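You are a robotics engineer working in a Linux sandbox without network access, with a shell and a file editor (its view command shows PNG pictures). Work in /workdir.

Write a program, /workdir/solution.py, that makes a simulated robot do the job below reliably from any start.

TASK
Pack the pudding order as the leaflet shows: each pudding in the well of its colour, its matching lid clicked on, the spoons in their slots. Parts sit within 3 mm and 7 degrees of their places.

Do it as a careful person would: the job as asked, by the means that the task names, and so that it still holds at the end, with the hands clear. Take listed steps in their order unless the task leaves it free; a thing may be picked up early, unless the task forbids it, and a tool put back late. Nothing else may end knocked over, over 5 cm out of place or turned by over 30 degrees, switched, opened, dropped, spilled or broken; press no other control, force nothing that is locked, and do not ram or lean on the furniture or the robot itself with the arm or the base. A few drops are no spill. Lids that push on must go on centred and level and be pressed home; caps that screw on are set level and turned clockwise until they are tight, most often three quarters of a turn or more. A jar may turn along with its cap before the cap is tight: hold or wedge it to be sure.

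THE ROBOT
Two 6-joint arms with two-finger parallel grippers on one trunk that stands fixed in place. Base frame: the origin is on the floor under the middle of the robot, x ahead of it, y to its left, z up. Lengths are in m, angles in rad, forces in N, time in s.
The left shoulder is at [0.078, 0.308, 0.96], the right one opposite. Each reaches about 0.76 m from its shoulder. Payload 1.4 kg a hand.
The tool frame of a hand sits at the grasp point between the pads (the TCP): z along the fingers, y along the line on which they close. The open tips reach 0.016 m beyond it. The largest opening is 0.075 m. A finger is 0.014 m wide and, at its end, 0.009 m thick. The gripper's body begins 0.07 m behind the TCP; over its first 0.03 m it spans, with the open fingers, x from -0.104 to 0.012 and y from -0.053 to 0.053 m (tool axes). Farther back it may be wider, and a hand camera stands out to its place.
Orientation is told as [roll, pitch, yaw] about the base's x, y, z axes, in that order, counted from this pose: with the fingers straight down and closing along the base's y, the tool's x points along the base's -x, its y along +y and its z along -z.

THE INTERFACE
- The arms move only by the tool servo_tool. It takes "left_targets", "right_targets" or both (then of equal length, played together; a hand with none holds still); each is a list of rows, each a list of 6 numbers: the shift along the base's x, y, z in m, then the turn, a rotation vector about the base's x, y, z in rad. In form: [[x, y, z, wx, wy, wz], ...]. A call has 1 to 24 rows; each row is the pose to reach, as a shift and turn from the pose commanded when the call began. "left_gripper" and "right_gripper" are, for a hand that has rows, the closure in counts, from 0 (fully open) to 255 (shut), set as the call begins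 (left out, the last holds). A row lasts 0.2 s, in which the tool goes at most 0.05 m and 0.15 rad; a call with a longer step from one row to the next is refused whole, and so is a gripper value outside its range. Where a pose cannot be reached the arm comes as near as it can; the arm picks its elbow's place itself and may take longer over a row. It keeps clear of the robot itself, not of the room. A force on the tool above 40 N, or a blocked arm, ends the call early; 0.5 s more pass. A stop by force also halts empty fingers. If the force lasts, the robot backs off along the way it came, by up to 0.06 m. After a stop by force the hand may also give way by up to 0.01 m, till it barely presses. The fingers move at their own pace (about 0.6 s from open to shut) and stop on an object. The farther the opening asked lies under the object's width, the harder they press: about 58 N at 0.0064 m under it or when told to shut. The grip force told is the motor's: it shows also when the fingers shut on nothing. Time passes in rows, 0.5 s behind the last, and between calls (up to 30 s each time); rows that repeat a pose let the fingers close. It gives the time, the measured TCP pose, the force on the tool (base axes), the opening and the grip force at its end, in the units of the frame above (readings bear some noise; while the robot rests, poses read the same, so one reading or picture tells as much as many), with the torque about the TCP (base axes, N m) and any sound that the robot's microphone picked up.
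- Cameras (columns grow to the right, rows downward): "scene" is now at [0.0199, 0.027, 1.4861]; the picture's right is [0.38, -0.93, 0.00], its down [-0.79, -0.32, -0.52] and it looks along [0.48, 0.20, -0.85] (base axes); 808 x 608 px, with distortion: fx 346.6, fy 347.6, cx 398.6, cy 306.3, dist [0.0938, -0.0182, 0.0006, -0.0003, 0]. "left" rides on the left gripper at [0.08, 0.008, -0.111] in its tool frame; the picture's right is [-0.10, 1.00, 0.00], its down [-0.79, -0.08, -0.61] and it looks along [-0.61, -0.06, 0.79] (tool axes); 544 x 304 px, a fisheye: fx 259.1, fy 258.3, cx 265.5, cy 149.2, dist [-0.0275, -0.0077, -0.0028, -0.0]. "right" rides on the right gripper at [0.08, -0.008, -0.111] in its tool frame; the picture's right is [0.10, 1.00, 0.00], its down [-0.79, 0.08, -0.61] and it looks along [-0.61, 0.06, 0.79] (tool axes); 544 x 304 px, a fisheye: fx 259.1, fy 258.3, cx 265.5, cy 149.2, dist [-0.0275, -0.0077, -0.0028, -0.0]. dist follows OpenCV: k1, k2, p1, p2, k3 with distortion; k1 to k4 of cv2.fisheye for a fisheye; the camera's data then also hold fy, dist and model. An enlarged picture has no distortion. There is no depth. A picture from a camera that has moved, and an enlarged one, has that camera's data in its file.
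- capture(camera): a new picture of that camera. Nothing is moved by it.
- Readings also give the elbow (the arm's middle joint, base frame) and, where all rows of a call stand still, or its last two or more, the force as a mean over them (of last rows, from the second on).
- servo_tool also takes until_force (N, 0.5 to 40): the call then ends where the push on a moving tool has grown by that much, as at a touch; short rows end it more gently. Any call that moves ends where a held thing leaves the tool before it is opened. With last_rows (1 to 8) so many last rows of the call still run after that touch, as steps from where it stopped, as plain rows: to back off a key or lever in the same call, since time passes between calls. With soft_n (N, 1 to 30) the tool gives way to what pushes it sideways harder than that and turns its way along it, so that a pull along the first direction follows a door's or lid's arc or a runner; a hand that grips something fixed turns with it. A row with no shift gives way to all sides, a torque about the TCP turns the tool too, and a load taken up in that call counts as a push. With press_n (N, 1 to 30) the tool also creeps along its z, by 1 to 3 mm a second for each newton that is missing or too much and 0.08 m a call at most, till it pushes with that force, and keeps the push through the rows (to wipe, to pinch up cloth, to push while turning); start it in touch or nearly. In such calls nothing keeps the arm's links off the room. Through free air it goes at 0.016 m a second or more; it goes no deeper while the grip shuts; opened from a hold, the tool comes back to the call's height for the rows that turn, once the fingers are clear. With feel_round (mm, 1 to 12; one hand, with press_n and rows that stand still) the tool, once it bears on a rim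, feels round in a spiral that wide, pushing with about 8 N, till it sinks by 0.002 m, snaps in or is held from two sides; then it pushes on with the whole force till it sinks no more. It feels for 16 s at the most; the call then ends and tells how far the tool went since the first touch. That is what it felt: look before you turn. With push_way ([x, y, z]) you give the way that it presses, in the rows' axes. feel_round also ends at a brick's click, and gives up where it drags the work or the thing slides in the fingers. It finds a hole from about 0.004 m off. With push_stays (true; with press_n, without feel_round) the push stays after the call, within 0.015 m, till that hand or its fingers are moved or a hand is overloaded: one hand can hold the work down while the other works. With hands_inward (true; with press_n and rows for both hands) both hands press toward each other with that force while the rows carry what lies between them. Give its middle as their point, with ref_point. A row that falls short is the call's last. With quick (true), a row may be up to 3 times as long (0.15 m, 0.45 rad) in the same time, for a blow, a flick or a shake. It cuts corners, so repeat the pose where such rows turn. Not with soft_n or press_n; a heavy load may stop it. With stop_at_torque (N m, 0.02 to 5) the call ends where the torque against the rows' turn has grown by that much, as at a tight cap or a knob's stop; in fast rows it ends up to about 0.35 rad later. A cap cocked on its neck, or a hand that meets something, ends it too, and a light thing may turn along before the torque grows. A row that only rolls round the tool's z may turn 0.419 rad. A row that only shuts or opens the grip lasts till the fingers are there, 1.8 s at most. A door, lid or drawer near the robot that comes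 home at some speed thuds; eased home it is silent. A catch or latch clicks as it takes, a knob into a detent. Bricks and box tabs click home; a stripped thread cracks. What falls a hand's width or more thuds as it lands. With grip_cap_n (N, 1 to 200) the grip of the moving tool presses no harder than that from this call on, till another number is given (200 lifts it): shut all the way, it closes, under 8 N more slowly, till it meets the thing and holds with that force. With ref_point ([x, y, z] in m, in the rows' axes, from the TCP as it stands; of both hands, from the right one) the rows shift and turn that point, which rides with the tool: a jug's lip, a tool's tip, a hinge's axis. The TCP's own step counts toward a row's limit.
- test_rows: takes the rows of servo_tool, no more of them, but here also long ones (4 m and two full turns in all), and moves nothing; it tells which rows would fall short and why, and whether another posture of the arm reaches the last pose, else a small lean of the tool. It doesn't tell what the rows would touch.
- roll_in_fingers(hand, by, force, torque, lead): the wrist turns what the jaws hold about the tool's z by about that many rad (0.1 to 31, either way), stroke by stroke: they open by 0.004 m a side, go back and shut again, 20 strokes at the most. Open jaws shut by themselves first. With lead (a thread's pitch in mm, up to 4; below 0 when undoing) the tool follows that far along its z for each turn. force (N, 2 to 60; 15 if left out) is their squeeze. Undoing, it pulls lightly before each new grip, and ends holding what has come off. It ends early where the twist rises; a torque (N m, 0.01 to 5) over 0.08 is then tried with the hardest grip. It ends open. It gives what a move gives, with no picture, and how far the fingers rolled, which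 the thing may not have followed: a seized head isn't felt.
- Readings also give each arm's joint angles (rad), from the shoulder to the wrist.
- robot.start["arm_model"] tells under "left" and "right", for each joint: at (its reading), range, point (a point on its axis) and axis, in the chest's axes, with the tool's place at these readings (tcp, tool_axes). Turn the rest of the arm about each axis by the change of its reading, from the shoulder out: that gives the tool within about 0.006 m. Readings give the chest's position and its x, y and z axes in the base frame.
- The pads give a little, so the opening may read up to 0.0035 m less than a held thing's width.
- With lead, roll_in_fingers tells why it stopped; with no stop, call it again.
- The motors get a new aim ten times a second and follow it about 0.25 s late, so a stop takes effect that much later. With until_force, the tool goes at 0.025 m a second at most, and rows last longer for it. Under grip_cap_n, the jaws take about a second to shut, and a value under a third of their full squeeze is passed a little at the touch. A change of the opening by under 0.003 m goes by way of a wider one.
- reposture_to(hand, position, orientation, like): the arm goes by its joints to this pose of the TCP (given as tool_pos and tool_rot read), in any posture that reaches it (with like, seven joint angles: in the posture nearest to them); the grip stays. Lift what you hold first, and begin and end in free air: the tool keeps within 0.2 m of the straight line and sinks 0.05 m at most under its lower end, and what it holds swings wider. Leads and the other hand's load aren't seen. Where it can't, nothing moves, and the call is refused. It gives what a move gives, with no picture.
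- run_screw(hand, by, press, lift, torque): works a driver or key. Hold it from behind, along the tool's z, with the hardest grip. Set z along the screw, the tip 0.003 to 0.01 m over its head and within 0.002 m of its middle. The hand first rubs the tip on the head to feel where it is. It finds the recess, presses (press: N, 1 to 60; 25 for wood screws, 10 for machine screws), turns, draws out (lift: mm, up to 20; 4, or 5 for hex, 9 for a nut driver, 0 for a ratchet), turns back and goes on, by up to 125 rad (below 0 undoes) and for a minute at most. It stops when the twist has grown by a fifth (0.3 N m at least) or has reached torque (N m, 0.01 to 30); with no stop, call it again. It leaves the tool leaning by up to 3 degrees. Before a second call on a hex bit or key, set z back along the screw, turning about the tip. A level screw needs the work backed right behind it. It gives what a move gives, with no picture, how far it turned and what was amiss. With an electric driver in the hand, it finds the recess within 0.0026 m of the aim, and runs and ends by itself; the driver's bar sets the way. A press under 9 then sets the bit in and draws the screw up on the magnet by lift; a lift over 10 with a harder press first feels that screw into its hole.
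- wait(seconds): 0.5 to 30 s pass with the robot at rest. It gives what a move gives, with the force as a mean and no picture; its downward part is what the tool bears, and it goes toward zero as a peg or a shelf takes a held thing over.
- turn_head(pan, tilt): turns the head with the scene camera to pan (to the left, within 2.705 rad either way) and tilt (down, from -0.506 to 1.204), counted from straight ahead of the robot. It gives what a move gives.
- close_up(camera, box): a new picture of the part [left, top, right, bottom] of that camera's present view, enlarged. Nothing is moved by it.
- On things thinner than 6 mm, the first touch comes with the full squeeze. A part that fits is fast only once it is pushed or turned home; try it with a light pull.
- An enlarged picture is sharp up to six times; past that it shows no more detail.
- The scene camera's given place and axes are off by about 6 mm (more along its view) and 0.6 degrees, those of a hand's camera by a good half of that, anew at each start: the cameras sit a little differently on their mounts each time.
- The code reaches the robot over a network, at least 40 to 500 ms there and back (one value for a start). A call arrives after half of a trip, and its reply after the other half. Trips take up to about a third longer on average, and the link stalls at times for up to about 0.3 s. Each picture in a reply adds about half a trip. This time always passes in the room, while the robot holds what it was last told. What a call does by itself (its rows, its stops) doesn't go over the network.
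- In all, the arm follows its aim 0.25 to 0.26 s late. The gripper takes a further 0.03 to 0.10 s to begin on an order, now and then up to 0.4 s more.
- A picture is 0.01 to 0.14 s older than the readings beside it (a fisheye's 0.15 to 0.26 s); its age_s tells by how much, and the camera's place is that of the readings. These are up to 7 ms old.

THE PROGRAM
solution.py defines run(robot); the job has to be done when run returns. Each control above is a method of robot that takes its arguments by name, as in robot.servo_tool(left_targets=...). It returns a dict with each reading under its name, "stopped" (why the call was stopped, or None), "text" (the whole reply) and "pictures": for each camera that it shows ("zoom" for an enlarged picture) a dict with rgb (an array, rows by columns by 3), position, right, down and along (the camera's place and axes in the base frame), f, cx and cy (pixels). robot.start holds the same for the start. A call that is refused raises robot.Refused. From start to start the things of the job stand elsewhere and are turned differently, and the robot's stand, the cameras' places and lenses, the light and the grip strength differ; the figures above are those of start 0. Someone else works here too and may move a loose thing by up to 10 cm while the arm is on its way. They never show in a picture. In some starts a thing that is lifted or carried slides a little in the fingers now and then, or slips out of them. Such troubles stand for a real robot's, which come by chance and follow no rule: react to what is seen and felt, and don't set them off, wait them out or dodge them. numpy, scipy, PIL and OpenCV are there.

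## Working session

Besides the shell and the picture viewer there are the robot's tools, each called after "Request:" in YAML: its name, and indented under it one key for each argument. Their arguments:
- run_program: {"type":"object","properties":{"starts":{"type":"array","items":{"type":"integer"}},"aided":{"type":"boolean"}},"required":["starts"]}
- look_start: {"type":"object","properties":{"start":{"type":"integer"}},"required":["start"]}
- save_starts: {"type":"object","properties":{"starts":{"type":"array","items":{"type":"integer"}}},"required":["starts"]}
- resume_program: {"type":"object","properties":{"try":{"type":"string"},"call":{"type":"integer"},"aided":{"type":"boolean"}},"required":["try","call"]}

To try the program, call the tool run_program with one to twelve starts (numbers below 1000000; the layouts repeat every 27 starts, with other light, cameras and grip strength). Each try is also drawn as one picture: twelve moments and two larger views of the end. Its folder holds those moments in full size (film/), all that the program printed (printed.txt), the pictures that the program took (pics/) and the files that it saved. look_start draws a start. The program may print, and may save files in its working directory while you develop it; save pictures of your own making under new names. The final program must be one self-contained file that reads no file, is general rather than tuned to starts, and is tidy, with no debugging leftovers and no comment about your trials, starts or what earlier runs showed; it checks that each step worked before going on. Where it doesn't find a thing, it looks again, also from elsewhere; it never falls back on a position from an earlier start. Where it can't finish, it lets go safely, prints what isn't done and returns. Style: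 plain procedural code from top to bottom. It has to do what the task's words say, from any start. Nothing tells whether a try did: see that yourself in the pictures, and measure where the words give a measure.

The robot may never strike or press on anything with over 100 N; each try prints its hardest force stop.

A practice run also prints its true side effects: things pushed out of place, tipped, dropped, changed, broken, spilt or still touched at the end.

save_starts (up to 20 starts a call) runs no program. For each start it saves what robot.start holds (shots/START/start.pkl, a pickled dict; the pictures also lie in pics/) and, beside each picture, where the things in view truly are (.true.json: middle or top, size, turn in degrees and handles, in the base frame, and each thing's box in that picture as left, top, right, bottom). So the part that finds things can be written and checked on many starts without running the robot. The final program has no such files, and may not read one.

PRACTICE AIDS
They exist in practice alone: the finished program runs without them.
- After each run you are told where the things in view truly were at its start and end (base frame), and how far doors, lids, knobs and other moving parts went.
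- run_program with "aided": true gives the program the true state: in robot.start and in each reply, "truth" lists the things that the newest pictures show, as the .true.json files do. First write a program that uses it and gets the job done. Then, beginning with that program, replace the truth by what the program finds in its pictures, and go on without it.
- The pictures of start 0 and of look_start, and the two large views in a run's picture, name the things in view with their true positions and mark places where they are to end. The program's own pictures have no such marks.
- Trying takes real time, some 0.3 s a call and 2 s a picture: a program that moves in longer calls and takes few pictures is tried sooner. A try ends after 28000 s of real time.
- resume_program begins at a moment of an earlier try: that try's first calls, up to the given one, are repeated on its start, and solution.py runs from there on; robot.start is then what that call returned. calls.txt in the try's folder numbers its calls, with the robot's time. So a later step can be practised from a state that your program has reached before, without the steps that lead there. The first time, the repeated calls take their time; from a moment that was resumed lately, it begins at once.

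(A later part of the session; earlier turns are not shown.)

```bash
cd /workdir && cat src/40_find.py src/50_plan.py
```

```text
# ---------------------------------------------------------------- finding things

CONFIRMED, CLEAR = 0.6, 0.8


class Setback(Exception):
    """A step did not work out; the job goes on from a fresh look."""


def take_view(robot, world, camera, points):
    view = close_up(robot, world, camera, points)
    if camera == "scene":
        world["poses"]["camera", "scene"] = view["given"] @ world["scene error"]
    else:
        world[camera]["reading"] = view["given"] @ inverse(world[camera]["given mount"])
        refresh(world)
    return view


def carrier_poses(plate):
    return {PLATE: plate, **{("well", flavour): plate @ pose_of([*place, 0]) for flavour, place in WELLS.items()},
            **{("slot", number): plate @ pose_of([*place, 0]) for number, place in enumerate(SLOTS)}}


def board_poses(board):
    return {BOARD: board, **{("stand", number): board @ pose_of([*place, 0]) for number, place in enumerate(STANDS)}}


def packed(world):
    """The parts that sit in the carrier."""
    return [name for name, holder in world["holder"].items() if holder and holder[0] in HOME.values()]


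def carrier_guesses(poses, view):
    """Places where four spots differ from the middle between them as the wells' colours do from the pulp."""
    cell, hub = 0.004, np.mean(list(WELLS.values()), 0)
    points = np.dstack(np.broadcast_arrays(*np.meshgrid(np.arange(0.1, 0.9, cell), np.arange(-0.7, 0.7, cell)), BOARD_Z + FLOOR))
    pixels = project(poses, view, points)
    colours, seen = cv2.GaussianBlur(np.log(colours_at(view, pixels)), (0, 0), 1.2), in_picture(view, pixels)
    guesses = []
    for yaw in np.radians(np.arange(-180, 180, 8)):
        misfit = np.where(seen, 0.0, np.inf)
        for flavour, place in WELLS.items():
            step = np.round(turn(UP * yaw)[:2, :2] @ (place - hub) / cell).astype(int)
            off = np.roll(colours, -step, (1, 0)) - colours - np.subtract(COLOURS["well", flavour], COLOURS[PLATE])
            misfit += ((off - 0.6 * off.mean(2, keepdims=True)) ** 2).sum(2)
        centre = points.reshape(-1, 3)[misfit.argmin()]
        guesses.append((misfit.min(), pose_of([*centre[:2], BOARD_Z]) @ spin(yaw) @ pose_of([*-hub, 0])))
    return [pose for _, pose in sorted(guesses, key=lambda guess: guess[0])[:4]]


def fit_carrier(world, view, guess, span):
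    """Fit the carrier and the scene camera's error to a view; keep them if the picture bears them out."""
    poses = {**carrier_poses(guess), **world["poses"]}
    group = named(poses, *CARRIER) + packed(world)
    poses.update({name: guess @ inverse(poses[PLATE]) @ poses[name] for name in group})
    movers = [on_board_mover(poses, group, 0.03, 0.1), mover([view["camera"]], poses[view["camera"]], 0.007, 0.008)]
    poses, support = fit(poses, [view], group, movers, [(view, group, span)] + [(view, group, 0.015)] * (span > 0.05))
    if backing(support, "scene", group) < 0.7:
        return False
    world["poses"].update(poses)
    world["scene error"] = inverse(view["given"]) @ poses[view["camera"]]
    return True


def find_carrier(robot, world):
    """Find the carrier by its colours or, if it has been moved, around its last place."""
    poses = world["poses"]
    for pan in (None, 0.4, -0.4, 0.0):
        if pan is not None:
            robot.turn_head(pan=pan, tilt=1.0)
        view = take_view(robot, world, "scene", placed(poses["camera", "scene"], [(-0.7, -0.5, 1), (0.7, 0.5, 1)]))
        guesses = [(guess, 0.025) for guess in carrier_guesses(poses, view)]
        guesses += [(poses[PLATE] @ spin(yaw), 0.11) for yaw in (0, 0.2, -0.2, 0.4, -0.4) if PLATE in poses]
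        if any(fit_carrier(world, view, *guess) for guess in guesses):
            view = take_view(robot, world, "scene", ball(middle(poses, PLATE), 0.16))
            if fit_carrier(world, view, poses[PLATE], 0.01):
                return poses.update(board_poses(poses.get(BOARD, poses[PLATE])))
    raise Setback("the carrier is not found")


def hues(colours):
    red, green, blue = np.moveaxis(np.asarray(colours), -1, 0)
    return np.stack([red - green, (red + green) / 2 - blue, 0.13 * (red + green + blue)], -1)


def board_grid(poses, cell):
    """A grid of points on the board, and which of them lie clear of the carrier."""
    xs, ys = np.meshgrid(np.arange(*BOARD_X, cell), np.arange(*BOARD_Y, cell))
    points = placed(poses[BOARD], np.dstack([xs, ys, 0 * xs]))
    return points, distance_to("plate", seen_from(poses[PLATE], points) + UP * FLOOR) > 0


def has_flavour(poses, view, points, flavour):
    """At which points of a grid the view shows a flavour's colour, judged against the colour of the board."""
    grid, bare = board_grid(poses, 0.008)
    pixels = project(poses, view, grid)
    board = np.log(colours_at(view, pixels))[bare & in_picture(view, pixels)]
    if len(board) < 50:
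        return np.zeros(points.shape[:2], bool)
    white, pixels = np.median(board[board.sum(1) >= np.median(board.sum(1))], 0), project(poses, view, points)
    hue, samples = hues(np.log(colours_at(view, pixels)) - white), named(COLOURS, "cup", "lid")
    likeness = unit(hue) @ unit(hues([COLOURS[name] for name in samples])).T
    return ((np.array([name[1] for name in samples])[likeness.argmax(2)] == flavour)
            & (likeness.max(2) > 0.85) & (length(hue) > 0.22) & in_picture(view, pixels))


def coloured_spots(poses, view, flavour):
    """The middles of the largest patches of a flavour's colour on the board that no known thing accounts for."""
    cell = 0.002
    points, mask = board_grid(poses, cell)
    mask &= has_flavour(poses, view, points, flavour)
    mask[mask] = unobstructed(poses, view, points[mask])
    mask = cv2.morphologyEx(np.pad(mask, 2).astype(np.uint8), cv2.MORPH_CLOSE, np.ones((3, 3)))
    depth, spots = cv2.distanceTransform(mask, cv2.DIST_L2, 3)[2:-2, 2:-2] * cell, []
    while depth.max() > 0.007 and len(spots) < 8:
        spots.append(points.reshape(-1, 3)[depth.argmax()])
        depth[length(points - spots[-1]) < 0.045] = 0
    return spots


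def colour_is_right(poses, view, name):
    """Whether most of what shows of a cup's or lid's top has the colour of its flavour."""
    points = placed(poses[name], [(x, y, 0.92 * HEIGHT[name[0]]) for radius in (0.008, 0.016) for x, y in outline(radius, count=16)])
    points = points[in_picture(view, project(poses, view, points)) & unobstructed(poses, view, points, name)]
    return len(points) > 3 and has_flavour(poses, view, points[None], name[1]).mean() > 0.5


def likely_sites(world, view, name):
    """Where a missing part may be: on a spot of its colour, or in a free holder that takes it."""
    poses, (kind, label) = world["poses"], name
    eye, holders = poses[view["camera"]][:3, 3], {"spoon": named(poses, "stand", "slot"), "cup": named(poses, "well")}
    return ([site_on_board(spot + (eye - spot) * 0.7 * HEIGHT[kind] / (eye[2] - spot[2]))
             for spot in (coloured_spots(poses, view, label) if kind != "spoon" else ())]
            + [site_in(poses, holder) for holder in holders.get(kind, {("cup", label)} & world["done"])
               if holder not in world["holder"].values()])


def seek(world, views, name):
    """Try a missing part at each likely site, and note it at the one that the views bear out best."""
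    poses, best = world["poses"], 0.7
    for view, site in [(view, site) for view in views for site in likely_sites(world, view, name)]:
        tried, loose = {**poses, name: site["pose"]}, not site["holder"]
        movers = [on_board_mover(tried, [name], 0.03) if loose else part_mover(tried, name, site["holder"], True),
                  mover([view["camera"]], poses[view["camera"]], 0.003 if loose else 0.001, 1e-4)]
        tried, support = fit(tried, [view], [name], movers, [(view, [name], 0.03)] * loose)
        share = backing(support, view["camera"][1], [name])
        if share > best and (name[0] == "spoon" or colour_is_right(tried, view, name)):
            best, poses[name], world["holder"][name] = share, tried[name], site["holder"]
        if best > 0.9:
            break


def part_mover(poses, name, holder, may_sit_high=False):
    """A mover for a part or stand that may be a little off its known pose."""
    if holder is None:
        return on_board_mover(poses, [name], 0.001 if name[0] == "stand" else 0.004)
    if holder[0] == "hand":
        return mover([name], poses[holder], (0.004, 0.002, 0.004), (0.015, 0.06, 0.015))
    return mover([name], poses[name], (0.001, 0.001, 0.003 if may_sit_high else 0.0005), 0.02)


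def part_movers(world, names, target=None):
    return [part_mover(world["poses"], name, world["holder"].get(name), name == target) for name in named(names, "stand", *PARTS)]


def adopt(world, poses, support, cameras, names):
    """Keep the fitted poses of the things that a camera confirmed, and tell which these are."""
    confirmed = [name for name in names if max(backing(support, camera, [name]) for camera in cameras) > CONFIRMED]
    world["poses"].update({name: poses[name] for name in confirmed})
    return confirmed


def survey(robot, world):
    """Check the whole board with the scene camera, and seek what is plainly gone. Gives the parts that are seen."""
    poses, camera = world["poses"], ("camera", "scene")
    halves = [[(x, y, z) for x in BOARD_X for y in (end, -0.1 * end) for z in (0, 0.06)] for end in BOARD_Y]
    for _ in range(3):
        if BOARD in poses:
            views = [take_view(robot, world, "scene", placed(poses[BOARD], half)) for half in halves]
            names, group = named(poses, *CARRIER, "stand", *PARTS), named(poses, *CARRIER) + packed(world)
            movers = [mover([camera], poses[camera], 0.003, 0.004), on_board_mover(poses, group, 0.002, 0.01)]
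            fitted, support = fit(poses, views, names, movers + part_movers(world, names))
            if backing(support, "scene", group) > 0.7:
                break
        find_carrier(robot, world)
    else:
        raise Setback("the carrier is not seen clearly")
    poses.update({name: fitted[name] for name in [camera, *group]})
    world["scene error"] = inverse(views[0]["given"]) @ poses[camera]
    seen = adopt(world, fitted, support, ["scene"], named(names, "stand", *PARTS))
    for name in named(names, *PARTS):
        if support["scene", name][0] > 30 and backing(support, "scene", [name]) < (0.35 if name in world["done"] else 0.5):
            forget(world, name)
    missing = [name for name in ORDER if name not in poses]
    for name in sorted(missing, key=lambda part: part[0]) * 2:
        if name not in poses:
            seek(world, views, name)
    return seen + [name for name in missing if name in poses]


def calibrate_mount(robot, world, arm):
    """Find where the hand's camera truly sits from the outline of the open fingertips."""
    poses, hand, tips = world["poses"], world[arm], fingers(arm)
    view = take_view(robot, world, arm, np.vstack([ball(poses[name][:3, 3], 0.03) for name in tips]))
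    near = {name: poses[name] for name in [view["camera"], *tips]}
    near, support = fit(near, [view], tips, [mover([view["camera"]], near[view["camera"]], 0.004, 0.005)], [(view, tips, 0.014)])
    if min(backing(support, arm, [name]) for name in tips) > 0.7:
        hand.update(mount=inverse(poses["hand", arm]) @ near[view["camera"]], calibrated=True)
        refresh(world)


def look(robot, world, arm, points, target=None):
    """Fit the hand, what it holds and the things around these points. Gives the things that were confirmed."""
    hand, held, poses = world[arm], [world[arm]["holds"]] * bool(world[arm]["holds"]), world["poses"]
    around = [name for name in named(poses, *CARRIER, "stand", *PARTS)
              if name not in held and length(middle(poses, name) - np.mean(points, 0)) < 0.25]
    others = [name for name in around if name != target]
    riding = [("hand", arm), ("camera", arm), *fingers(arm), *held]
    # The hand's camera sees a spoon edge on, and little of the board when the hand is nearly level.
    with_scene = named([target, *held] if target else held, "spoon") or poses["hand", arm][2, 2] > -0.65
    best = (-np.inf,)
    for shift, tilt in np.outer((1, 3), doubt(world, arm)):
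        span = min(0.05, 2 * (shift + 0.2 * tilt))
        views = [take_view(robot, world, arm, np.vstack([ball(point, span) for point in points]))]
        if with_scene:
            views.append(take_view(robot, world, "scene", ball(np.mean(points, 0), 0.09)))
        sweeps = [(view, around, reach) for view, reach in zip(views, (span, 0.005))] + [(view, held, 0.012) for view in views]
        if target in named(around, *PARTS) and world["holder"][target] is None:
            sweeps.append((views[0], [target], 0.012))
        for count in sorted({0, len(views), len(sweeps)}, reverse=True):
            movers = [mover(riding, poses["hand", arm], shift, tilt), mover([("camera", "scene")], poses["camera", "scene"], 0.002, 0.003)]
            fitted, support = fit(poses, views, around + held, movers + part_movers(world, around + held, target), sweeps[:count])
            best = max(best, (sum(found - 0.5 * sought for sought, found in support.values()), fitted, support), key=lambda one: one[0])
            if min(backing(support, arm, group) for group in (around, held or around, [target] if target else around)) > CLEAR:
                break
        _, fitted, support = best
        if max(backing(support, arm, others), backing(support, arm, around)) > CONFIRMED:
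            learn_error(world, arm, fitted["hand", arm])
            confirmed = adopt(world, fitted, support, [arm, "scene"], around + held)
            if hand["holds"] in confirmed:
                hand["grip"] = inverse(fitted["hand", arm]) @ fitted[hand["holds"]]
            refresh(world)
            return confirmed
    return []


# ---------------------------------------------------------------- reach and clearance

def strain(world, arm, tools):
    """0 for poses well within the arm's range, rising to 1 at its limits and above 1 beyond them."""
    posture = arm_posture(arm, reading_for(world, arm, tools))
    slack = np.minimum(posture["joints"] - JOINT_LOW, JOINT_HIGH - posture["joints"]).min(1)
    return np.maximum(0, np.maximum(1 - (posture["spare"] + 0.002) / 0.03, 1 - slack / 0.2))


def hand_spheres(opening):
    """The hand as spheres in the tool frame: x, y, z, radius, and 1 for those that may skim the board."""
    plate = [(-0.005, 0.016), (-0.013, 0.008), (-0.021, 0), (-0.029, -0.008), (-0.037, -0.016), (-0.045, -0.025),
             (-0.056, -0.033), (-0.067, -0.04), (-0.085, -0.046), (-0.104, -0.052), (-0.008, -0.002),
             (-0.014, -0.017), (-0.027, -0.032)] + [(0.006, z) for z in (0.016, 0.004, -0.01, -0.025, -0.04, -0.056)]
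    spheres = [(x, side * (opening / 2 + thickness), z, 0, z > -0.012)
               for x, z in plate for side in (1, -1) for thickness in (0, max(0.009, 0.007 - 0.36 * z))]
    spheres += [(x, y, -0.076, 0.015, 0) for x in (-0.09, -0.06, -0.03, -0.003) for y in (-0.04, 0, 0.04)]
    spheres += [(-0.044, 0, z, radius, 0) for z, radius in ((-0.115, 0.034), (-0.16, 0.036), (-0.21, 0.05))]
    spheres += [(x, 0, -0.111, 0.012, 0) for x in (0.025, 0.05)] + [(0.078, y, -0.111, 0.016, 0) for y in (0.008, -0.008)]
    return np.array(spheres)


def part_spheres(kind, grip):
    if kind == "spoon":
        spheres = [(0, 0, z, 0.005, 0) for z in np.arange(0.005, 0.07, 0.012)] + [(0, 0, 0.081, 0.012, 0)]
    else:
        rings = [(0.016, 0.007), (0.019, 0.03), (0.021, 0.054)] if kind == "cup" else [(0.024, 0.007)]
        spheres = [(x, y, z, 0.007, 0) for radius, z in rings for x, y in outline(radius, count=12)]
    spheres = np.array(spheres)
    return np.c_[placed(grip, spheres[:, :3]), spheres[:, 3:]]


def clearance(poses, tools, spheres, without=()):
    """For each tool pose, the least gap between these spheres and the room, counted up to 0.05."""
    points = tools[:, None, :3, 3] + spheres[:, :3] @ tools[:, :3, :3].transpose(0, 2, 1)
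    height = points[..., 2] - BOARD_Z
    gaps = np.where((spheres[:, 4] > 0) & (height > 0), 0.05, height)
    if BOARD in poses:
        gaps = np.minimum(gaps, LEAFLET_X + 0.3 * height - seen_from(poses[BOARD], points)[..., 0])
    for name in named(poses, "deck", *CARRIER, "stand", *PARTS):
        near = length(points - middle(poses, name)) < {"deck": np.inf, "plate": 0.2}.get(name[0], 0.11)
        if name not in without and near.any():
            gaps[near] = np.minimum(gaps[near], distance_to(name[0], seen_from(poses[name], points[near])))
    return np.minimum((gaps - spheres[:, 3]).min(1), 0.05)


# ---------------------------------------------------------------- grasps
# A station is how one arm, with one grasp, works at a site.

PICK_MARGIN, PUT_MARGIN = 0.011, 0.006
REGRASP_COST = 6


@functools.cache
def grasps(kind):
    """Ways to hold a part: the tool's pose in the part's frame, the width held, and a cost."""
    choices = []

    def add(point, yaw, degrees, width, cost):
        choices.append({"tool": pose_of(point, tool_axes(yaw, np.radians(degrees))), "width": width, "cost": cost})

    if kind == "cup":
        for degrees in (-30, -15, 0, 12, 22, 32, 42, 50, 58, 65):
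            add([0, 0, 0.048 + 0.004 * (degrees > 45)], 0, degrees, 0.053, (abs(degrees - 15) / 30) ** 2)
        for short, degrees in itertools.product((0.007, 0.013, 0.018, 0.022, 0.026), (60, 65, 69, 72)):
            width = 2 * np.sqrt(0.0265 ** 2 - max(0, short - 0.016) ** 2)
            add([-short, 0, 0.054 + 0.016 * np.cos(np.radians(degrees))], 0, degrees, width, 2 + 0.01 * (1000 * short) ** 2)
    if kind == "lid":
        for degrees in (-25, -18, -10, 0, 10, 18, 25, 32, 40, 50):
            corner = tool_axes(0, np.radians(degrees)) @ [0.006 if degrees >= 0 else -0.005, 0, 0.016]
            ahead = np.copysign(0.0055 * (1 - abs(degrees) / 50), degrees)
            add(np.array([-ahead, 0, 0.003]) - corner, 0, degrees, 0.06, (abs(degrees - 10) / 25) ** 2)
    if kind == "spoon":
        for degrees in (-20, -10, 0, 10, 20, 30, 40, 50, 58, 65, 71, 77):
            short = 0.007 + 0.005 * (degrees > 70)
            point = np.array([0, 0, 0.079]) - tool_axes(np.pi / 2, np.radians(degrees)) @ [-0.001, 0, short]
            add(point, np.pi / 2, degrees, 0.003, (abs(degrees - 10) / 35) ** 2)
        for degrees, skew in [*itertools.product((45, 60, 70), (0, -0.15, 0.15)), *itertools.product([78], np.linspace(-0.4, 0.4, 9))]:
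            add([0, 0, 0.08] - tool_axes(skew, np.radians(degrees)) @ UP * 0.009, skew, degrees, 0.022, 7 + 30 * skew ** 2)
    return choices


def opening_for(grasp, margin):
    return min(FULL_OPENING, grasp["width"] + 2 * margin)


def depth_in(holder):
    """How far a part must rise to come free of its holder."""
    return {"stand": 0.028, "slot": 0.028, "well": 0.024, "cup": 0.007}[holder[0]] if holder else 0.0


def stations(world, poses, name, site, margin):
    """The best station at a site for each arm and grasp, among the turns that the part's symmetry allows."""
    kind, found = name[0], []
    without = [name, site["holder"], ("well", name[1]) if site["holder"] else None]
    for arm in ARMS:
        if kind == "spoon":
            spins = [0, np.pi]
        else:
            outward = (site["pose"][:3, 3] - ARM_BASE[arm]) @ site["pose"][:3, :3]
            spins = np.arctan2(outward[1], outward[0]) + np.radians(np.arange(-180, 180, 15))
        frames = np.array([site["pose"] @ spin(angle) for angle in spins])
        for grasp in grasps(kind):
            spheres = hand_spheres(opening_for(grasp, margin))

            def rate(tools, shifts):
                tried = np.concatenate([shifted(tools, shift) for shift in shifts])
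                load = strain(world, arm, tried).reshape(len(shifts), -1).max(0)
                gap = np.zeros(len(tools))
                if (load < 1).any():
                    gaps = clearance(poses, tried[np.tile(load < 1, len(shifts))], spheres, without)
                    gap[load < 1] = gaps.reshape(len(shifts), -1).min(0)
                return np.where(gap > 0.001, 5 * load ** 3 + 8 * np.maximum(0, 1 - gap / 0.016) ** 2, np.inf)

            tools = frames @ grasp["tool"]
            joints = arm_posture(arm, tools)["joints"]
            costs = rate(tools, [0 * UP, (depth_in(site["holder"]) + 0.012) * UP])
            costs += 0.15 * joints[:, 5] ** 2 + 0.5 * joints[:, 4] ** 2
            best = {"cost": np.inf}
            for number in np.argsort(costs)[:4]:
                if costs[number] < best["cost"]:
                    back = -tools[number, :3, 2]
                    ways = np.array([UP, unit(UP + back), back])
                    extra = 0.5 * rate(tools[[number] * 3], [0.02 * ways, 0.045 * ways]) + (0, 0.05, 0.1)
                    if costs[number] + extra.min() < best["cost"]:
                        best = {"cost": costs[number] + extra.min(), "arm": arm, "grasp": grasp, "site": site,
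                                "turn": spin(spins[number]), "way": ways[extra.argmin()]}
            best["cost"] += 0.5 * world["failed"].count((name, arm, id(grasp)))
            found.append(best)
    return found


def best_transfer(name, picks, puts):
    """The cheapest arm and grasp that serve at both sites."""
    costs = [pick["cost"] + put["cost"] + grasp["cost"] for pick, put, grasp in zip(picks, puts, grasps(name[0]) * 2)]
    number = int(np.argmin(costs))
    return {"cost": costs[number], "name": name, "pick": picks[number], "put": puts[number]}


def site_of(world, name):
    return {"pose": world["poses"][name], "holder": world["holder"][name]}


def next_spoon(world, spoons, slots):
    """The spoon and slot that come first in the cheapest order of filling these slots."""
    def scene(waiting, filled):
        poses = {name: pose for name, pose in world["poses"].items() if name not in spoons or name in waiting}
        return {**poses, **{("spoon", slot): site_in(poses, slot)["pose"] for slot in filled}}

    @functools.cache
    def picks(spoon, waiting):
        return stations(world, scene(waiting, ()), spoon, site_of(world, spoon), PICK_MARGIN)

    @functools.cache
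    def puts(slot, filled):
        return stations(world, scene((), filled), ("spoon", None), site_in(world["poses"], slot), PUT_MARGIN)

    @functools.cache
    def cheapest(waiting, free):
        options = [(0.0, None, None)] * (not waiting or not free)
        for spoon, slot in itertools.product(waiting, free):
            beside = tuple(other for other in waiting if length(middle(world["poses"], other) - middle(world["poses"], spoon)) < 0.2)
            first = best_transfer(spoon, picks(spoon, beside), puts(slot, tuple(other for other in slots if other not in free)))
            rest = cheapest(tuple(other for other in waiting if other != spoon), tuple(other for other in free if other != slot))
            options.append((min(first["cost"], 100 + len(waiting)) + rest[0], spoon, slot))
        return min(options, key=lambda option: option[0])

    return cheapest(tuple(spoons), tuple(slots))[1:]


def spare_sites(world, name):
    """Places to set a part down on the way: empty stands for a spoon, else the roomiest spots on the board."""
    poses = world["poses"]
    if name[0] == "spoon":
        return [site_in(poses, stand) for stand in named(poses, "stand") if stand not in world["holder"].values()]
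    xs, ys = (np.arange(low + 0.045, high - 0.045, 0.01) for low, high in (BOARD_X, BOARD_Y))
    spots = placed(poses[BOARD], [(x, y, 0.005) for x in xs for y in ys])
    room = np.min([distance_to(other[0], seen_from(poses[other], spots))
                   for other in named(poses, "deck", "plate", "stand", *PARTS)], 0)
    sites = []
    while room.max() > 0.045 and len(sites) < 10:
        sites.append(site_on_board(spots[room.argmax()]))
        room[length(spots - spots[room.argmax()]) < 0.07] = 0
    return sites


def plan_transfer(world, name, holder):
    """The next transfer that brings a part to this holder. It may only take the part to a spare site from which
    another grasp or the other arm does better, or take a loose part out of the way."""
    poses = world["poses"]

    def picks(part, scene):
        return stations(world, scene, part, site_of(world, part), PICK_MARGIN)

    def picking_cost(scene):
        return min(pick["cost"] + grasp["cost"] for pick, grasp in zip(picks(name, scene), grasps(name[0]) * 2))

    own, puts = picks(name, poses), stations(world, poses, name, site_in(poses, holder), PUT_MARGIN)
    best = best_transfer(name, own, puts)
    for site in spare_sites(world, name) if best["cost"] > REGRASP_COST else ():
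        there = stations(world, poses, name, site, PICK_MARGIN)
        first = best_transfer(name, own, there)
        first["cost"] += REGRASP_COST + best_transfer(name, there, puts)["cost"]
        best = min(best, first, key=lambda plan: plan["cost"])
    for other in named(poses, "cup", "lid") if best["cost"] > REGRASP_COST else ():
        if other == name or world["holder"][other] or length(middle(poses, other) - middle(poses, name)) > 0.25:
            continue
        bar = picking_cost(poses) - REGRASP_COST
        if picking_cost({key: pose for key, pose in poses.items() if key != other}) < bar:
            aside, options = picks(other, poses), []
            for site in spare_sites(world, other):
                first = best_transfer(other, aside, stations(world, poses, other, site, PICK_MARGIN))
                options.append({**first, "cost": first["cost"] + picking_cost({**poses, other: site["pose"]})})
            return min((plan for plan in options if plan["cost"] < bar), key=lambda plan: plan["cost"], default=best)
    return best
```

```bash
cd /workdir && cat src/60_move.py src/70_job.py
```

```text
# ---------------------------------------------------------------- moving

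def servo(robot, world, arm, rows, opening=None, **options):
    hand = world[arm]
    if opening is not None:
        options[arm + "_gripper"] = int(round(255 * (1 - opening / FULL_OPENING)))
    reply = robot.servo_tool(**{arm + "_targets": np.asarray(rows).tolist()}, **options)
    take_readings(world, reply)
    if "snap" in (reply.get("heard") or ""):
        world["snapped"].add(hand["holds"])
    if reply["stopped"]:
        raise Setback(f"the {arm} arm was stopped: {reply['stopped']}")
    if hand["holds"] and hand["opening"] < 0.5 * hand["held width"] - 0.0003:
        raise Setback("it has slipped in the fingers")


def between(arm, start, end, shares):
    """Tool poses on a straight line. The yaw goes round the way that the wrist allows, and apart from the tilt."""
    def yaw(tool):
        outward = tool[:3, 3] - ARM_BASE[arm]
        azimuth = np.arctan2(outward[1], outward[0])
        return azimuth + wrapped(heading(tool) - azimuth)

    shares, swing = np.asarray(shares)[:, None], yaw(end) - yaw(start)
    twist = twist_between(start, nudged(end, np.r_[0, 0, 0, -swing * UP]))
    tools = nudged(np.tile(start, (len(shares), 1, 1)), shares * twist)
    return nudged(tools, shares * np.r_[0, 0, 0, swing * UP])


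def path_through(world, arm, corners, speed):
    """Poses, a row apart, on straight lines through these corners. The path slows down at each corner and
    bends toward the shoulder where the arm would be stretched."""
    path = [world["poses"]["hand", arm]]
    for corner in corners:
        dense = between(arm, path[-1], corner, np.linspace(0, 1, 9))
        steps = np.array([twist_between(*pair) for pair in zip(dense, dense[1:])])
        count = int(np.ceil(max(length(steps[:, :3]).sum() / (0.2 * speed), length(steps[:, 3:]).sum() / 0.14) * 1.25))
        ramp = np.minimum(np.arange(1, count + 2), np.arange(count + 1, 0, -1)).clip(max=max(1, count / 5))
        path += [path[-1]] * (len(path) > 1) + list(between(arm, path[-1], corner, np.cumsum(ramp) / ramp.sum()))
    path = np.array(path)
    spare = arm_posture(arm, reading_for(world, arm, path))["spare"]
    from_ends = np.maximum(0, length(path[:, None, :3, 3] - path[[0, -1], :3, 3]) - 0.03)
    missing = (np.maximum(spare[[0, -1]], -0.001) + 0.3 * from_ends).min(1).clip(max=0.015) - spare
    path[1:] = shifted(path, 1.1 * np.maximum(0, missing)[:, None] * unit((ARM_BASE[arm] - path[:, :3, 3]) * (1, 1, 0)))[1:]
    return path


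def glide(robot, world, arm, corners, opening=None, speed=0.22):
    """Go through these poses. Tells whether the arm kept up."""
    readings = reading_for(world, arm, path_through(world, arm, corners, speed))
    for first in range(0, len(readings) - 1, 21):
        rows = [twist_between(readings[first], row) for row in readings[first + 1:first + 22]]
        servo(robot, world, arm, rows, None if first else opening)
        behind = twist_between(world[arm]["reading"], readings[first + len(rows)])
        if length(behind[:3]) > 0.03 or length(behind[3:]) > 0.15:
            return False
    return True


def route(world, arm, goal, opening):
    """Corners of a way to a pose: up, across as low as is safe, and down."""
    poses, hand = world["poses"], world[arm]
    start, spheres = poses["hand", arm], hand_spheres(opening)
    if hand["holds"]:
        spheres = np.vstack([spheres, part_spheres(hand["holds"][0], hand["grip"])])
    best = (np.inf, [goal])
    for level in np.arange(min(start[2, 3], goal[2, 3]), BOARD_Z + 0.28, 0.012):
        if level < best[0]:
            corners = [shifted(end, UP * (level - end[2, 3])) for end in (start, goal) if level > end[2, 3] + 0.005] + [goal]
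            path = path_through(world, arm, corners, 0.07)
            gaps = clearance(poses, path, spheres, [hand["holds"]])
            aside = length(path[:, None, :2, 3] - path[[0, -1], :2, 3])
            wanted = np.where(path[:, 2, 3] > level - 0.006, 0.024, (gaps[[0, -1]] + 0.3 * aside).min(1).clip(max=0.024))
            cost = level + 20 * max(0, (wanted - gaps).max()) + 0.2 * max(0, strain(world, arm, path).max() - 0.9)
            best = min(best, (cost, corners), key=lambda option: option[0])
    return best[1]


def travel(robot, world, arm, goal, opening=None):
    for _ in range(3):
        if glide(robot, world, arm, route(world, arm, goal, max(world[arm]["opening"], opening or 0)), opening):
            return
    raise Setback(f"the {arm} arm does not get there")


def park(robot, world, arm):
    """Fold the arm away to its side, out of the other's way and of the scene camera's sight."""
    azimuth = np.radians(75) * np.sign(ARM_BASE[arm][1])
    spot = pose_of(ARM_BASE[arm] + turn(UP * azimuth) @ [0.195, 0, 0.03], tool_axes(azimuth, 0.07))
    if length(world["poses"]["hand", arm][:3, 3] - spot[:3, 3]) > 0.05:
        travel(robot, world, arm, spot)


def home_in(robot, world, arm, goal, within, point=(0, 0, 0)):
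    """Correct the soft arm until a point of the tool frame is that near its place for the goal pose."""
    for rounds_left in range(5, -1, -1):
        tool = world["poses"]["hand", arm]
        off, twist = placed(goal, point) - placed(tool, point), twist_between(tool, goal)
        if not rounds_left or (length(off / within) < 1 and length(twist[3:]) < 0.025):
            return off
        twist[3:] *= 0.6
        twist[:3] = 0.8 * off - np.cross(twist[3:], tool[:3, :3] @ point)
        twist /= max(1, length(twist[:3]) / 0.01, length(twist[3:]) / 0.1)
        servo(robot, world, arm, [twist, twist])


def push_down(robot, world, arm, distance, sideways=(0, 0)):
    """Aim that far down, slowly. Gives how far the tool stays behind its aim, which is what it presses with."""
    before, count = world[arm]["reading"][2, 3], int(np.ceil(abs(distance) / 0.006))
    servo(robot, world, arm, np.outer(np.arange(1, count + 1) / count, [*sideways, -distance, 0, 0, 0]))
    return distance - (before - world[arm]["reading"][2, 3])


# ---------------------------------------------------------------- picking and placing

def corners_of(pose, kind):
    half = 0.012 if kind == "spoon" else 0.03
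    return placed(pose, [(x, y, z) for x in (-half, half) for y in (-half, half) for z in (0, HEIGHT[kind])])


def release(robot, world, station):
    """Open the fingers a little and draw the hand back."""
    arm = station["arm"]
    world[arm]["holds"] = None
    servo(robot, world, arm, [np.zeros(6)], opening_for(station["grasp"], PUT_MARGIN), grip_cap_n=200)
    glide(robot, world, arm, [shifted(world["poses"]["hand", arm], station["way"] * 0.05)], speed=0.1)


def pick(robot, world, name, station):
    """Check the part from close by, move in and close the fingers on it."""
    arm, grasp, hand, poses = station["arm"], station["grasp"], world[station["arm"]], world["poses"]
    planned, standoff = poses[name], 0.06 if name[0] == "lid" else 0.045

    def tool(distance):
        return shifted(poses[name] @ station["turn"] @ grasp["tool"], station["way"] * distance)

    if not hand["calibrated"]:
        travel(robot, world, arm, shifted(tool(standoff), UP * 0.04), FULL_OPENING)
        calibrate_mount(robot, world, arm)
        look(robot, world, arm, corners_of(planned, name[0]), name)
    travel(robot, world, arm, tool(standoff), opening_for(grasp, PICK_MARGIN))
    for _ in range(3):
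        if name not in look(robot, world, arm, corners_of(poses[name], name[0]), name):
            forget(world, name)
            raise Setback("it is not where it was seen")
        if length(poses[name][:3, 3] - planned[:3, 3]) > 0.012:
            raise Setback("it has been moved")
        off = twist_between(poses["hand", arm], tool(standoff))
        if length(np.cross(off[:3], station["way"])) < 0.01 and length(off[3:]) < 0.04:
            break
        glide(robot, world, arm, [tool(standoff)])

    # A stretched arm moves by fits and starts, so it goes in a few corrected steps.
    steps = (0.035, 0.024, 0.012) if strain(world, arm, tool(0)[None])[0] > 0.4 else ()
    glide(robot, world, arm, [tool(0.035)] + [tool(0.002)] * (not steps), speed=0.08)
    for distance in steps:
        home_in(robot, world, arm, tool(distance), 0.004)
    if length(home_in(robot, world, arm, tool(0), 0.0025) / (0.005, 0.005, 0.007)) > 1:
        raise Setback("the fingers do not get to it")
    grip = inverse(poses["hand", arm]) @ poses[name] @ station["turn"]
    servo(robot, world, arm, [np.zeros(6)], 0.0, grip_cap_n=GRIP_FORCE[name[0]])
    if hand["opening"] < EMPTY_OPENING or abs(hand["opening"] - grasp["width"]) > 0.006:
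        raise Setback("the fingers did not close on it")
    grip[1, 3] -= placed(grip, grasp["tool"][:3, 3])[1]
    hand.update({"holds": name, "grip": grip, "held width": hand["opening"]})
    world["holder"][name] = ("hand", arm)
    world["snapped"].discard(name)


def lift(robot, world, station):
    """Draw the held part straight up from its site, in corrected steps as long as it could jam."""
    arm, poses, site = station["arm"], world["poses"], station["site"]
    name, depth = world[arm]["holds"], depth_in(site["holder"])
    start, resting = poses["hand", arm], site["pose"][2, 3]
    for _ in range(8):
        height = poses[name][2, 3] - resting
        if height > depth + 0.008:
            return
        goal = height + 0.02 if height < depth - 0.015 else depth + 0.022
        goal += poses["hand", arm][2, 3] - height - start[2, 3]
        glide(robot, world, arm, [shifted(start, UP * goal)], speed=0.08)
    raise Setback("it does not come free")


def press_home(robot, world, arm, name, seat):
    """Lower the held part onto its seat, press lightly and ease off again. Tells whether it got there."""
    must_snap = name[0] == "lid" and seat[2, 3] > BOARD_Z + LID_SEAT
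    limit, pressing = 0.04 if must_snap else 0.025, 0.0
    for _ in range(6):
        off = seat[:3, 3] - world["poses"][name][:3, 3]
        arrived = name in world["snapped"] if must_snap else off[2] > -0.003 and pressing > 0.004
        if arrived or pressing > limit - 0.004:
            break
        pressing += push_down(robot, world, arm, np.clip(0.01 - off[2], 0.006, limit - pressing), 0.7 * off[:2].clip(-0.002, 0.002))
    if pressing > 0.004:
        push_down(robot, world, arm, -pressing)
    return name in world["snapped"] if must_snap else seat[2, 3] - world["poses"][name][2, 3] > -0.007


def put(robot, world, name, station):
    """Carry the held part over a site, line it up by sight, press it in and let go."""
    arm, hand, poses, holder = station["arm"], world[station["arm"]], world["poses"], station["site"]["holder"]
    mouth, within = depth_in(holder), {"spoon": 0.0012, "cup": 0.002, "lid": 0.001}[name[0]] if holder else 0.005

    def seat(height=0.0):
        return shifted((site_in(poses, holder) if holder else station["site"])["pose"] @ station["turn"], UP * height)

    def tool(height):
        return seat(height) @ inverse(hand["grip"])

    travel(robot, world, arm, tool(mouth + 0.022))
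    for attempt in range(5):
        points = np.vstack([corners_of(poses[name], name[0]), ball(seat()[:3, 3], 0.04), ball(seat(-0.03)[:3, 3], 0.04)])
        seen = look(robot, world, arm, points, holder)
        off = twist_between(poses[name], seat(mouth + 0.022))
        if name in seen and (not holder or holder in seen) and length(off[:2]) < 0.012 and length(off[3:]) < 0.06:
            glide(robot, world, arm, [tool(mouth + 0.008)], speed=0.06)
            home_in(robot, world, arm, tool(mouth + 0.005), (within, within, 0.006), hand["grip"][:3, 3])
            if press_home(robot, world, arm, name, seat()):
                poses[name], world["holder"][name] = seat(), holder
                return release(robot, world, station)
            lift(robot, world, {**station, "site": {"pose": seat(0.008), "holder": holder}})
        else:
            glide(robot, world, arm, [tool(mouth + 0.022 + 0.015 * (name not in seen) * (attempt % 2 == 0))], speed=0.1)
    raise Setback("it does not go into its place" if name in seen else "it is not seen in the hand")


def still_held(robot, world, arm):
    """Whether the hand still has its part. The pads may close all the way on a spoon, so that takes a look."""
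    hand, name = world[arm], world[arm]["holds"]
    if name:
        take_readings(world, robot.wait(seconds=1))
        hand["held width"] = hand["opening"]
        if hand["opening"] < EMPTY_OPENING and name not in look(robot, world, arm, corners_of(world["poses"][name], name[0])):
            hand["holds"] = None
            forget(world, name)
    return bool(hand["holds"])


def set_down(robot, world, arm):
    """Lower the held part until it rests on whatever is below."""
    name, pressing = world[arm]["holds"], 0.0
    while pressing < 0.018 and world["poses"][name][2, 3] > BOARD_Z - 0.02:
        pressing += push_down(robot, world, arm, 0.012)
    push_down(robot, world, arm, -pressing)


def carry(robot, world, name, source, target):
    """Bring the held part to its target. If it will not go in, it is taken back to where it came from."""
    for station in (target, target, source):
        try:
            lift(robot, world, source)
            put(robot, world, name, station)
        except Setback:
            if not still_held(robot, world, source["arm"]):
                raise
        else:
            if station is target:
                return
            raise Setback("it does not go into its place")
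    set_down(robot, world, source["arm"])
    raise Setback("it goes neither into its place nor back")


def transfer(robot, world, plan):
    """Move a part as planned. Whatever happens, the hand ends up empty."""
    name, arm = plan["name"], plan["pick"]["arm"]
    try:
        pick(robot, world, name, plan["pick"])
        carry(robot, world, name, plan["pick"], plan["put"])
    except (Setback, robot.Refused):
        world["failed"].append((name, arm, id(plan["pick"]["grasp"])))
        if world[arm]["holds"]:
            forget(world, name)
        release(robot, world, plan["pick"])
        raise


# ---------------------------------------------------------------- the job

MOST_FAILURES = 5


def search_by_hand(robot, world, wanted):
    """Look over the board with the hands' cameras for parts that the scene camera does not show."""
    poses = world["poses"]
    for y, x in itertools.product((-0.22, 0.22, 0.0), (-0.08, 0.055, 0.19)):
        if all(name in poses for name in wanted):
            return
        place = placed(poses[BOARD], (x, y, 0))
        arm, other = sorted(ARMS, key=lambda side: length(place - ARM_BASE[side]))
        outward, tilts = unit((place - ARM_BASE[arm]) * (1, 1, 0)), np.arange(-0.3, 0.8, 0.1)
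        tools = np.array([pose_of(place + 0.17 * UP - (0.17 * np.tan(tilt + 0.38) - 0.035) * outward,
                                  tool_axes(np.arctan2(outward[1], outward[0]), tilt)) for tilt in tilts])
        usable = (strain(world, arm, tools) < 0.5) & (clearance(poses, tools, hand_spheres(FULL_OPENING)) > 0.025)
        if usable.any():
            park(robot, world, other)
            travel(robot, world, arm, tools[usable][0], FULL_OPENING)
            look(robot, world, arm, ball(place, 0.14))
            view = take_view(robot, world, arm, ball(place, 0.17))
            for name in sorted(set(wanted) - set(poses), key=lambda part: part[0]):
                seek(world, [view], name)


def note_done(world, seen):
    """Count those of these parts as done that sit in their places as they should."""
    poses = world["poses"]
    for name in named(seen, *PARTS):
        holder = world["holder"].get(name)
        if holder == ("cup", name[1]) and name in world["snapped"]:
            world["done"].add(name)
        elif holder and (holder[0] == "slot" or holder == ("well", name[1])):
            off = middle(poses, name) - middle({name: site_in(poses, holder)["pose"]}, name)
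            if length(off) < 0.003 and lean(poses[name]) < np.radians(6):
                world["done"].add(name)


def take_stock(robot, world, failures):
    """Clear the view and find all parts. Gives those that can be packed next, in the leaflet's order."""
    def clear_view():
        for arm in ARMS:
            park(robot, world, arm)

    clear_view()
    note_done(world, survey(robot, world))
    missing = [name for name in ORDER if name not in world["poses"] and failures[name] < MOST_FAILURES]
    if missing:
        search_by_hand(robot, world, missing)
        failures.update(name for name in missing if name not in world["poses"])
        clear_view()
    return [name for name in ORDER if name not in world["done"] and failures[name] < MOST_FAILURES
            and (name[0] != "lid" or ("cup", name[1]) in world["done"])]


def next_step(world, waiting):
    """The part to pack next, and its holder. The spoons are alike, so any of them may go into any slot."""
    name = waiting[0]
    spoons = [spoon for spoon in named(waiting, "spoon") if spoon in world["poses"]]
    if not spoons:
        return name, (HOME[name[0]], name[1])
    for spoon in spoons:
        if world["holder"][spoon] in named(world["poses"], "slot"):
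            return spoon, world["holder"][spoon]
    return next_spoon(world, spoons, [slot for slot in named(world["poses"], "slot") if slot not in world["holder"].values()])


def pack(robot, world, name, holder):
    """Make the next move toward putting a part into its holder, and check the result."""
    if name not in world["poses"]:
        raise Setback("it is not found")
    plan = plan_transfer(world, name, holder)
    if plan["cost"] == np.inf:
        raise Setback("it is out of reach")
    transfer(robot, world, plan)
    if plan["put"]["site"]["holder"] == holder:
        note_done(world, look(robot, world, plan["put"]["arm"], corners_of(world["poses"][name], name[0]), name))
        if name not in world["done"]:
            raise Setback("it is not seen to sit right")


def run(robot):
    world, failures = new_world(robot.start), collections.Counter()
    for _ in range(60):
        name = ("the", "survey")
        try:
            waiting = take_stock(robot, world, failures)
            if not waiting:
                break
            name, holder = next_step(world, waiting)
            pack(robot, world, name, holder)
        except (Setback, robot.Refused) as setback:
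            print(*name, "-", setback)
            failures[name] += 1
            if failures["the", "survey"] >= MOST_FAILURES:
                break
    left = [f"{kind} {label}" for kind, label in ORDER if (kind, label) not in world["done"]]
    print("Not packed: " + ", ".join(left) if left else "The order is packed.")
```

```bash
cd /workdir && cat dbg.py && cat lg.sh && cat reach.py && ls runs | tail -20 && cat exp.py | head -80
```

```text
# ================= DEV ONLY =================
import pickle, time, traceback, copy
LOG=open('say.txt','w'); FITS=[]; ST={'t':0,'pic':0,'world':None,'calls':0,'real':time.time()}
def say(*a): print(f"[{ST['calls']} {ST['t']:.0f}]",*a,file=LOG,flush=True)
def mm(v): return np.round(np.asarray(v)*1000,1).tolist()
def dg(v): return np.round(np.degrees(v),1).tolist()
def nm(n): return f"{n[0]}:{n[1]}" if n else None
class Spy:
    def __init__(s,r): s.r=r; s.start=r.start; s.Refused=r.Refused
    def __getattr__(s,k):
        def call(**kw):
            ST['calls']+=1
            rep=getattr(s.r,k)(**kw)
            ST['t']=rep.get('time',ST['t'])
            if k=='close_up': ST['pic']+=1
            if 'truth' in rep and k=='close_up': ST['truth']=rep['truth']
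            if k=='wait': say('  wait',mm(rep['left_gripper_width']),mm(rep['right_gripper_width']),rep.get('heard'))
            if k=='servo_tool':
                a='left' if 'left_targets' in kw else 'right'; rows=np.array(kw[a+'_targets']); h=ST['world'][a]
                got=twist_between(h['reading'],read_pose(rep,a))
                ex={x:y for x,y in rep.items() if x not in s.start and 'mean' not in x and 'allow' not in x and x not in('truth',)}
                say('  servo',a[0],len(rows),'cmd',mm(rows[-1,:3]),dg(rows[-1,3:]),'miss',mm(got[:3]-rows[-1,:3]),dg(got[3:]-rows[-1,3:]),'F',rep[a+'_wrist_force'],'w',mm(rep[a+'_gripper_width']),rep[a+'_finger_force'],{x:y for x,y in kw.items() if 'targets' not in x} or '',rep['stopped'] or '',ex or '')
            return rep
        return call
def wrap(name):
    def deco(f):
        old=globals()[name]; globals()[name]=lambda *a,**k: f(old,*a,**k)
    return deco
@wrap('new_world')
def _(old,*a): ST['world']=old(*a); return ST['world']
@wrap('close_up')
def _(old,*a): v=old(*a); v['id']=ST['pic']; return v
@wrap('fit')
def _(old,poses,views,names,movers,sweeps=()):
    sv=lambda v:{k:x for k,x in v.items() if k!='image'}
    rec=dict(holder=dict(ST['world']['holder']),call=ST['calls'],poses=dict(poses),views=[sv(v) for v in views],names=list(names),movers=copy.deepcopy(movers),sweeps=[(v['id'],list(g),s) for v,g,s in sweeps])
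    out=old(poses,views,names,movers,sweeps); rec.update(out=out[0],support=out[1],truth=ST.get('truth'),reading={a:ST['world'][a]['reading'] for a in ARMS}); FITS.append(rec); ST['fit']=rec; ST['movers']=movers
    return out
def sup(rec,least=15): return ' '.join(f"{c[0]}/{n[0][:2]}{str(n[1])[:3]}={v[1]/v[0]:.2f}" for (c,n),v in rec['support'].items() if v[0]>least and (n[0] in PARTS or n[0]=='finger'))
@wrap('look')
def _(old,robot,world,arm,points,target=None,**k):
    held=world[arm]['holds']; g=world[arm]['grip']; out=old(robot,world,arm,points,target,**k); r=ST['fit']; H=('hand',arm)
    d=twist_between(r['poses'][H],r['out'][H]); b=twist_between(world[arm]['reading'],world['poses'][H]); s=''
    if target in r['poses']: e=twist_between(r['poses'][target],r['out'][target]); s+=f" target {mm(e[:3])} {dg(e[3:])}"
    if held: e=twist_between(g,inverse(r['out'][H])@r['out'][held]); s+=f" inhand {mm(e[:3])} {dg(e[3:])}"
    fx=named(r['names'],*CARRIER,'stand')
    say('LOOK',f'fit{len(FITS)-1}',arm[0],nm(target),'ok' if out else 'FAIL','hand',mm(d[:3]),dg(d[3:]),'bias',mm(b[:3]),dg(b[3:]),s,'fix',[round(float(backing(r['support'],v['camera'][1],fx)),2) for v in r['views']],sup(r))
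    return out
@wrap('calibrate_mount')
def _(old,robot,world,arm): old(robot,world,arm); say('MOUNT',f'fit{len(FITS)-1}',arm,world[arm]['calibrated'],mm(world[arm]['mount'][:3,3]-world[arm]['given mount'][:3,3]),sup(ST['fit']))
@wrap('survey')
def _(old,robot,world):
    n=len(FITS); before=dict(world['poses']); out=old(robot,world); P=world['poses']; k=[i for i in range(n,len(FITS)) if len(FITS[i]['views'])==2][-1]; r=FITS[k]
    say('SURVEY',f'fit{k}','fits',len(FITS)-n,'carrier',round(backing(r['support'],'scene',named(P,'well','slot')),2),mm(twist_between(r['poses'][PLATE],P[PLATE])[:2]),sup(r),'unconfirmed',[nm(x) for x in ORDER if x not in out],'new',{nm(x):(mm(P[x][:2,3]),nm(world['holder'][x])) for x in out if x in P and x[0]!='stand' and (x not in before or length(P[x][:3,3]-before[x][:3,3])>0.005)})
    pickle.dump(FITS,open('fits.pkl','wb')); return out
@wrap('seek')
def _(old,world,views,name):
    n=len(FITS); old(world,views,name); sh=sorted([(round(float(backing(r['support'],views[0]['camera'][1],[name])),2),n+i) for i,r in enumerate(FITS[n:])],reverse=True)
    say('  seek',nm(name),views[0]['camera'][1],len(sh),sh[:4],name in world['poses'])
@wrap('forget')
def _(old,world,name): say('FORGET',nm(name)); old(world,name)
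@wrap('search_by_hand')
def _(old,robot,world,wanted): say('HANDSEARCH',wanted); old(robot,world,wanted)
def st(s): return (s['arm'][0],round(np.degrees(np.arccos(-s['grasp']['tool'][2,2]))),s['grasp']['width'],'spin',dg(heading(s['site']['pose']@s['turn']@s['grasp']['tool'])),'cost',round(s['cost'],1),nm(s['site']['holder']))
@wrap('pick')
def _(old,robot,world,name,s): say('PICK',nm(name),*st(s),mm(world['poses'][name][:3,3]),'real',round(time.time()-ST['real'])); return old(robot,world,name,s)
@wrap('put')
def _(old,robot,world,name,s): say('PUT',nm(name),*st(s)); return old(robot,world,name,s)
@wrap('home_in')
def _(old,*a,**k): c=ST['calls']; o=old(*a,**k); say(' homed',mm(o),'in',ST['calls']-c); return o
@wrap('pack')
def _(old,robot,world,name,holder):
    try: old(robot,world,name,holder)
    finally:
        P=world['poses']; h=world['holder'].get(name); pickle.dump(FITS,open('fits.pkl','wb'))
        if h and h[0]!='hand': say(' SEAT',nm(name),nm(h),mm(middle(P,name)-middle({name:site_in(P,h)['pose']},name)),dg(lean(P[name])),name in world['done'])
_init=Setback.__init__
def _say(s,*a): say('RAISE',*a); Exception.__init__(s,*a)
Setback.__init__=_say
def guarded(old,robot):
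    try: old(Spy(robot))
    except Exception: say(traceback.format_exc()); print(traceback.format_exc()[-200:])
    finally:
        say('END real',round(time.time()-ST['real']),'cpu',round(time.process_time())); pickle.dump(FITS,open('fits.pkl','wb')); pickle.dump(ST['world'],open('world.pkl','wb'))
wrap('run')(guarded)
#!/bin/bash
# lg.sh run from to [width]
sed -n "$2,$3p" runs/$1*/say.txt | sed "s/, /,/g; s/np.float64//g; s/{'stops so far': [0-9]*}//; s/{'[a-z]* hand out of reach.*/OOR/; s/stopped in row.*/STOP/; s/'grip_cap_n'/cap/; s/'[a-z]*_gripper'/g/" | cut -c1-${4:-230}
from dev import *
FL=dict(green='matcha',yellow='mango',pink='berry',brown='cocoa')
def truth_things(T):
    sp=[t for t in T if 'spoon' in t['name']]; R=turn(UP*np.radians(sp[0]['yaw']+90)); c=np.mean([t['centre'] for t in sp],0)-R@[0.13,0,0]; c[2]=BOARD_Z
    P={**carrier_poses(pose_of(c,R)),**board_poses(pose_of(c,R))}
    for i in range(4): P['spoon',i]=P['stand',i]
    for t in T:
        n=t['name'].split()
        if n[-1]=='pudding': P['cup',n[0]]=pose_of([*t['centre'][:2],BOARD_Z])
        if n[-1]=='lid': P['lid',FL[n[0]]]=pose_of([*t['centre'][:2],BOARD_Z])
    return P
def truth_world(s):
    w=new_world(pickle.load(open(f'shots/{s}/start.pkl','rb')))
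    w['poses'].update(truth_things(json.load(open(f'shots/{s}/pics/000_scene.true.json'))['things']))
    for n in named(w['poses'],*PARTS): w['holder'][n]=('stand',n[1]) if n[0]=='spoon' else None
    return w
def spr(p):
    v=[arm_posture(q['arm'],(q['site']['pose']@q['turn']@q['grasp']['tool'])[None])['spare'][0]*1000 for q in (p['pick'],p['put'])]
    return f'({v[0]:.0f},{v[1]:.0f})' if min(v)<25 else ''
def d(p):
    if p['cost']==np.inf: return 'NONE'
    g=p['pick']['grasp']; R=g['tool']; t=round(np.degrees(np.arccos(-R[2,2])))
    return f"{p['pick']['arm'][0]}{t}{'E%d'%round(np.degrees(heading(R))) if g['width']==0.022 else ''}{'s%d'%round(-R[0,3]*1000) if p['name'][0]=='cup' and R[0,3] else ''}:{p['cost']:.0f}{spr(p)}"
def do(w,n,h,out):
    for k in range(4):
        p=plan_transfer(w,n,h); m=p['name']; out.append(('' if m==n else f'[{m[0]}{m[1]}]')+d(p))
        s=p['put']['site'] if p['cost']<np.inf else site_in(w['poses'],h)
        w['poses'][m],w['holder'][m]=s['pose'],s['holder']
        if s['holder']==h: break
        out[-1]+='>>'
if __name__=='__main__':
  for s in eval(sys.argv[1]):
    w=truth_world(s); out=[]; t=time.time(); sp=[('spoon',i) for i in range(4)]; sl=[('slot',i) for i in range(4)]
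    while sp:
        a,b=next_spoon(w,sp,sl); out.append(f'{a[1]}>{b[1]}'); do(w,a,b,out); sp.remove(a); sl.remove(b)
    t1=time.time()-t
    for k,h in(('cup','well'),('lid','cup')):
        out.append('|')
        for f in WELLS:
            if (k,f) in w['poses'] and (h,f) in w['poses']: do(w,(k,f),(h,f),out)
    print(s,' '.join(out),round(t1),round(time.time()-t),flush=True)
007_start14
008_start0
009_start0
009_start7
010_start0
011_start31
011_start36
012_start14
013_start39
013_start41
014_start39
014_start41
015_start30
015_start39
015_start41
015_start45
016_start1
016_start25
017_start23
017_start24
def run(robot):
    global grasps
    robot=Spy(robot); world=new_world(robot.start); P=world['poses']
    try:
        take_stock(robot,world,collections.Counter())
        for stand,deg,skew,z,bite,force in [(0,78,0.4,0.08,0.009,18),(1,60,0.4,0.052,0.007,18),(2,78,0.4,0.08,0.004,6),(3,60,0,0.08,0.004,18)]:
            name=[n for n,h in world['holder'].items() if h==('stand',stand)][0]
            G=[{"tool":pose_of([0,0,z]-tool_axes(s,np.radians(deg))@UP*bite,tool_axes(s,np.radians(deg))),"width":0.022 if z>0.07 else 0.01,"cost":0} for s in (skew,-skew)]
            grasps=lambda kind:G; GRIP_FORCE['spoon']=force; say('TEST',stand,deg,skew,z,bite,force)
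            st=min(stations(world,P,name,site_of(world,name),PICK_MARGIN),key=lambda s:s['cost'])
            if st['cost']==np.inf: say('no station'); continue
            arm=st['arm']; t0=None
            try:
                pick(robot,world,name,st); t0=ST['t']; lift(robot,world,st); W=[]
                for k in range(14):
                    if k<7: r=robot.r.wait(seconds=3)
                    else: r=robot.r.servo_tool(**{arm+'_targets':[[0,0,0.01*j,0,0,0] for j in (1,2,3,3,2,1,0,1,2,3,2,1,0)]})
                    take_readings(world,r); W.append((round(r['time']-t0),mm(world[arm]['opening'])))
                    if world[arm]['opening']<0.004: break
                    if k%3==0: take_view(robot,world,arm,ball(P['hand',arm][:3,3],0.04))
                say('HOLD',W)
                if world[arm]['opening']<0.004: raise Setback('popped')
                put(robot,world,name,st); say('RESULT back in')
            except Setback:
                say('RESULT lost after',t0 and round(ST['t']-t0)); forget(world,name); release(robot,world,st)
            for a in ARMS: park(robot,world,a)
    except Exception: say(traceback.format_exc())
    pickle.dump(FITS,open('fits.pkl','wb'))
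```

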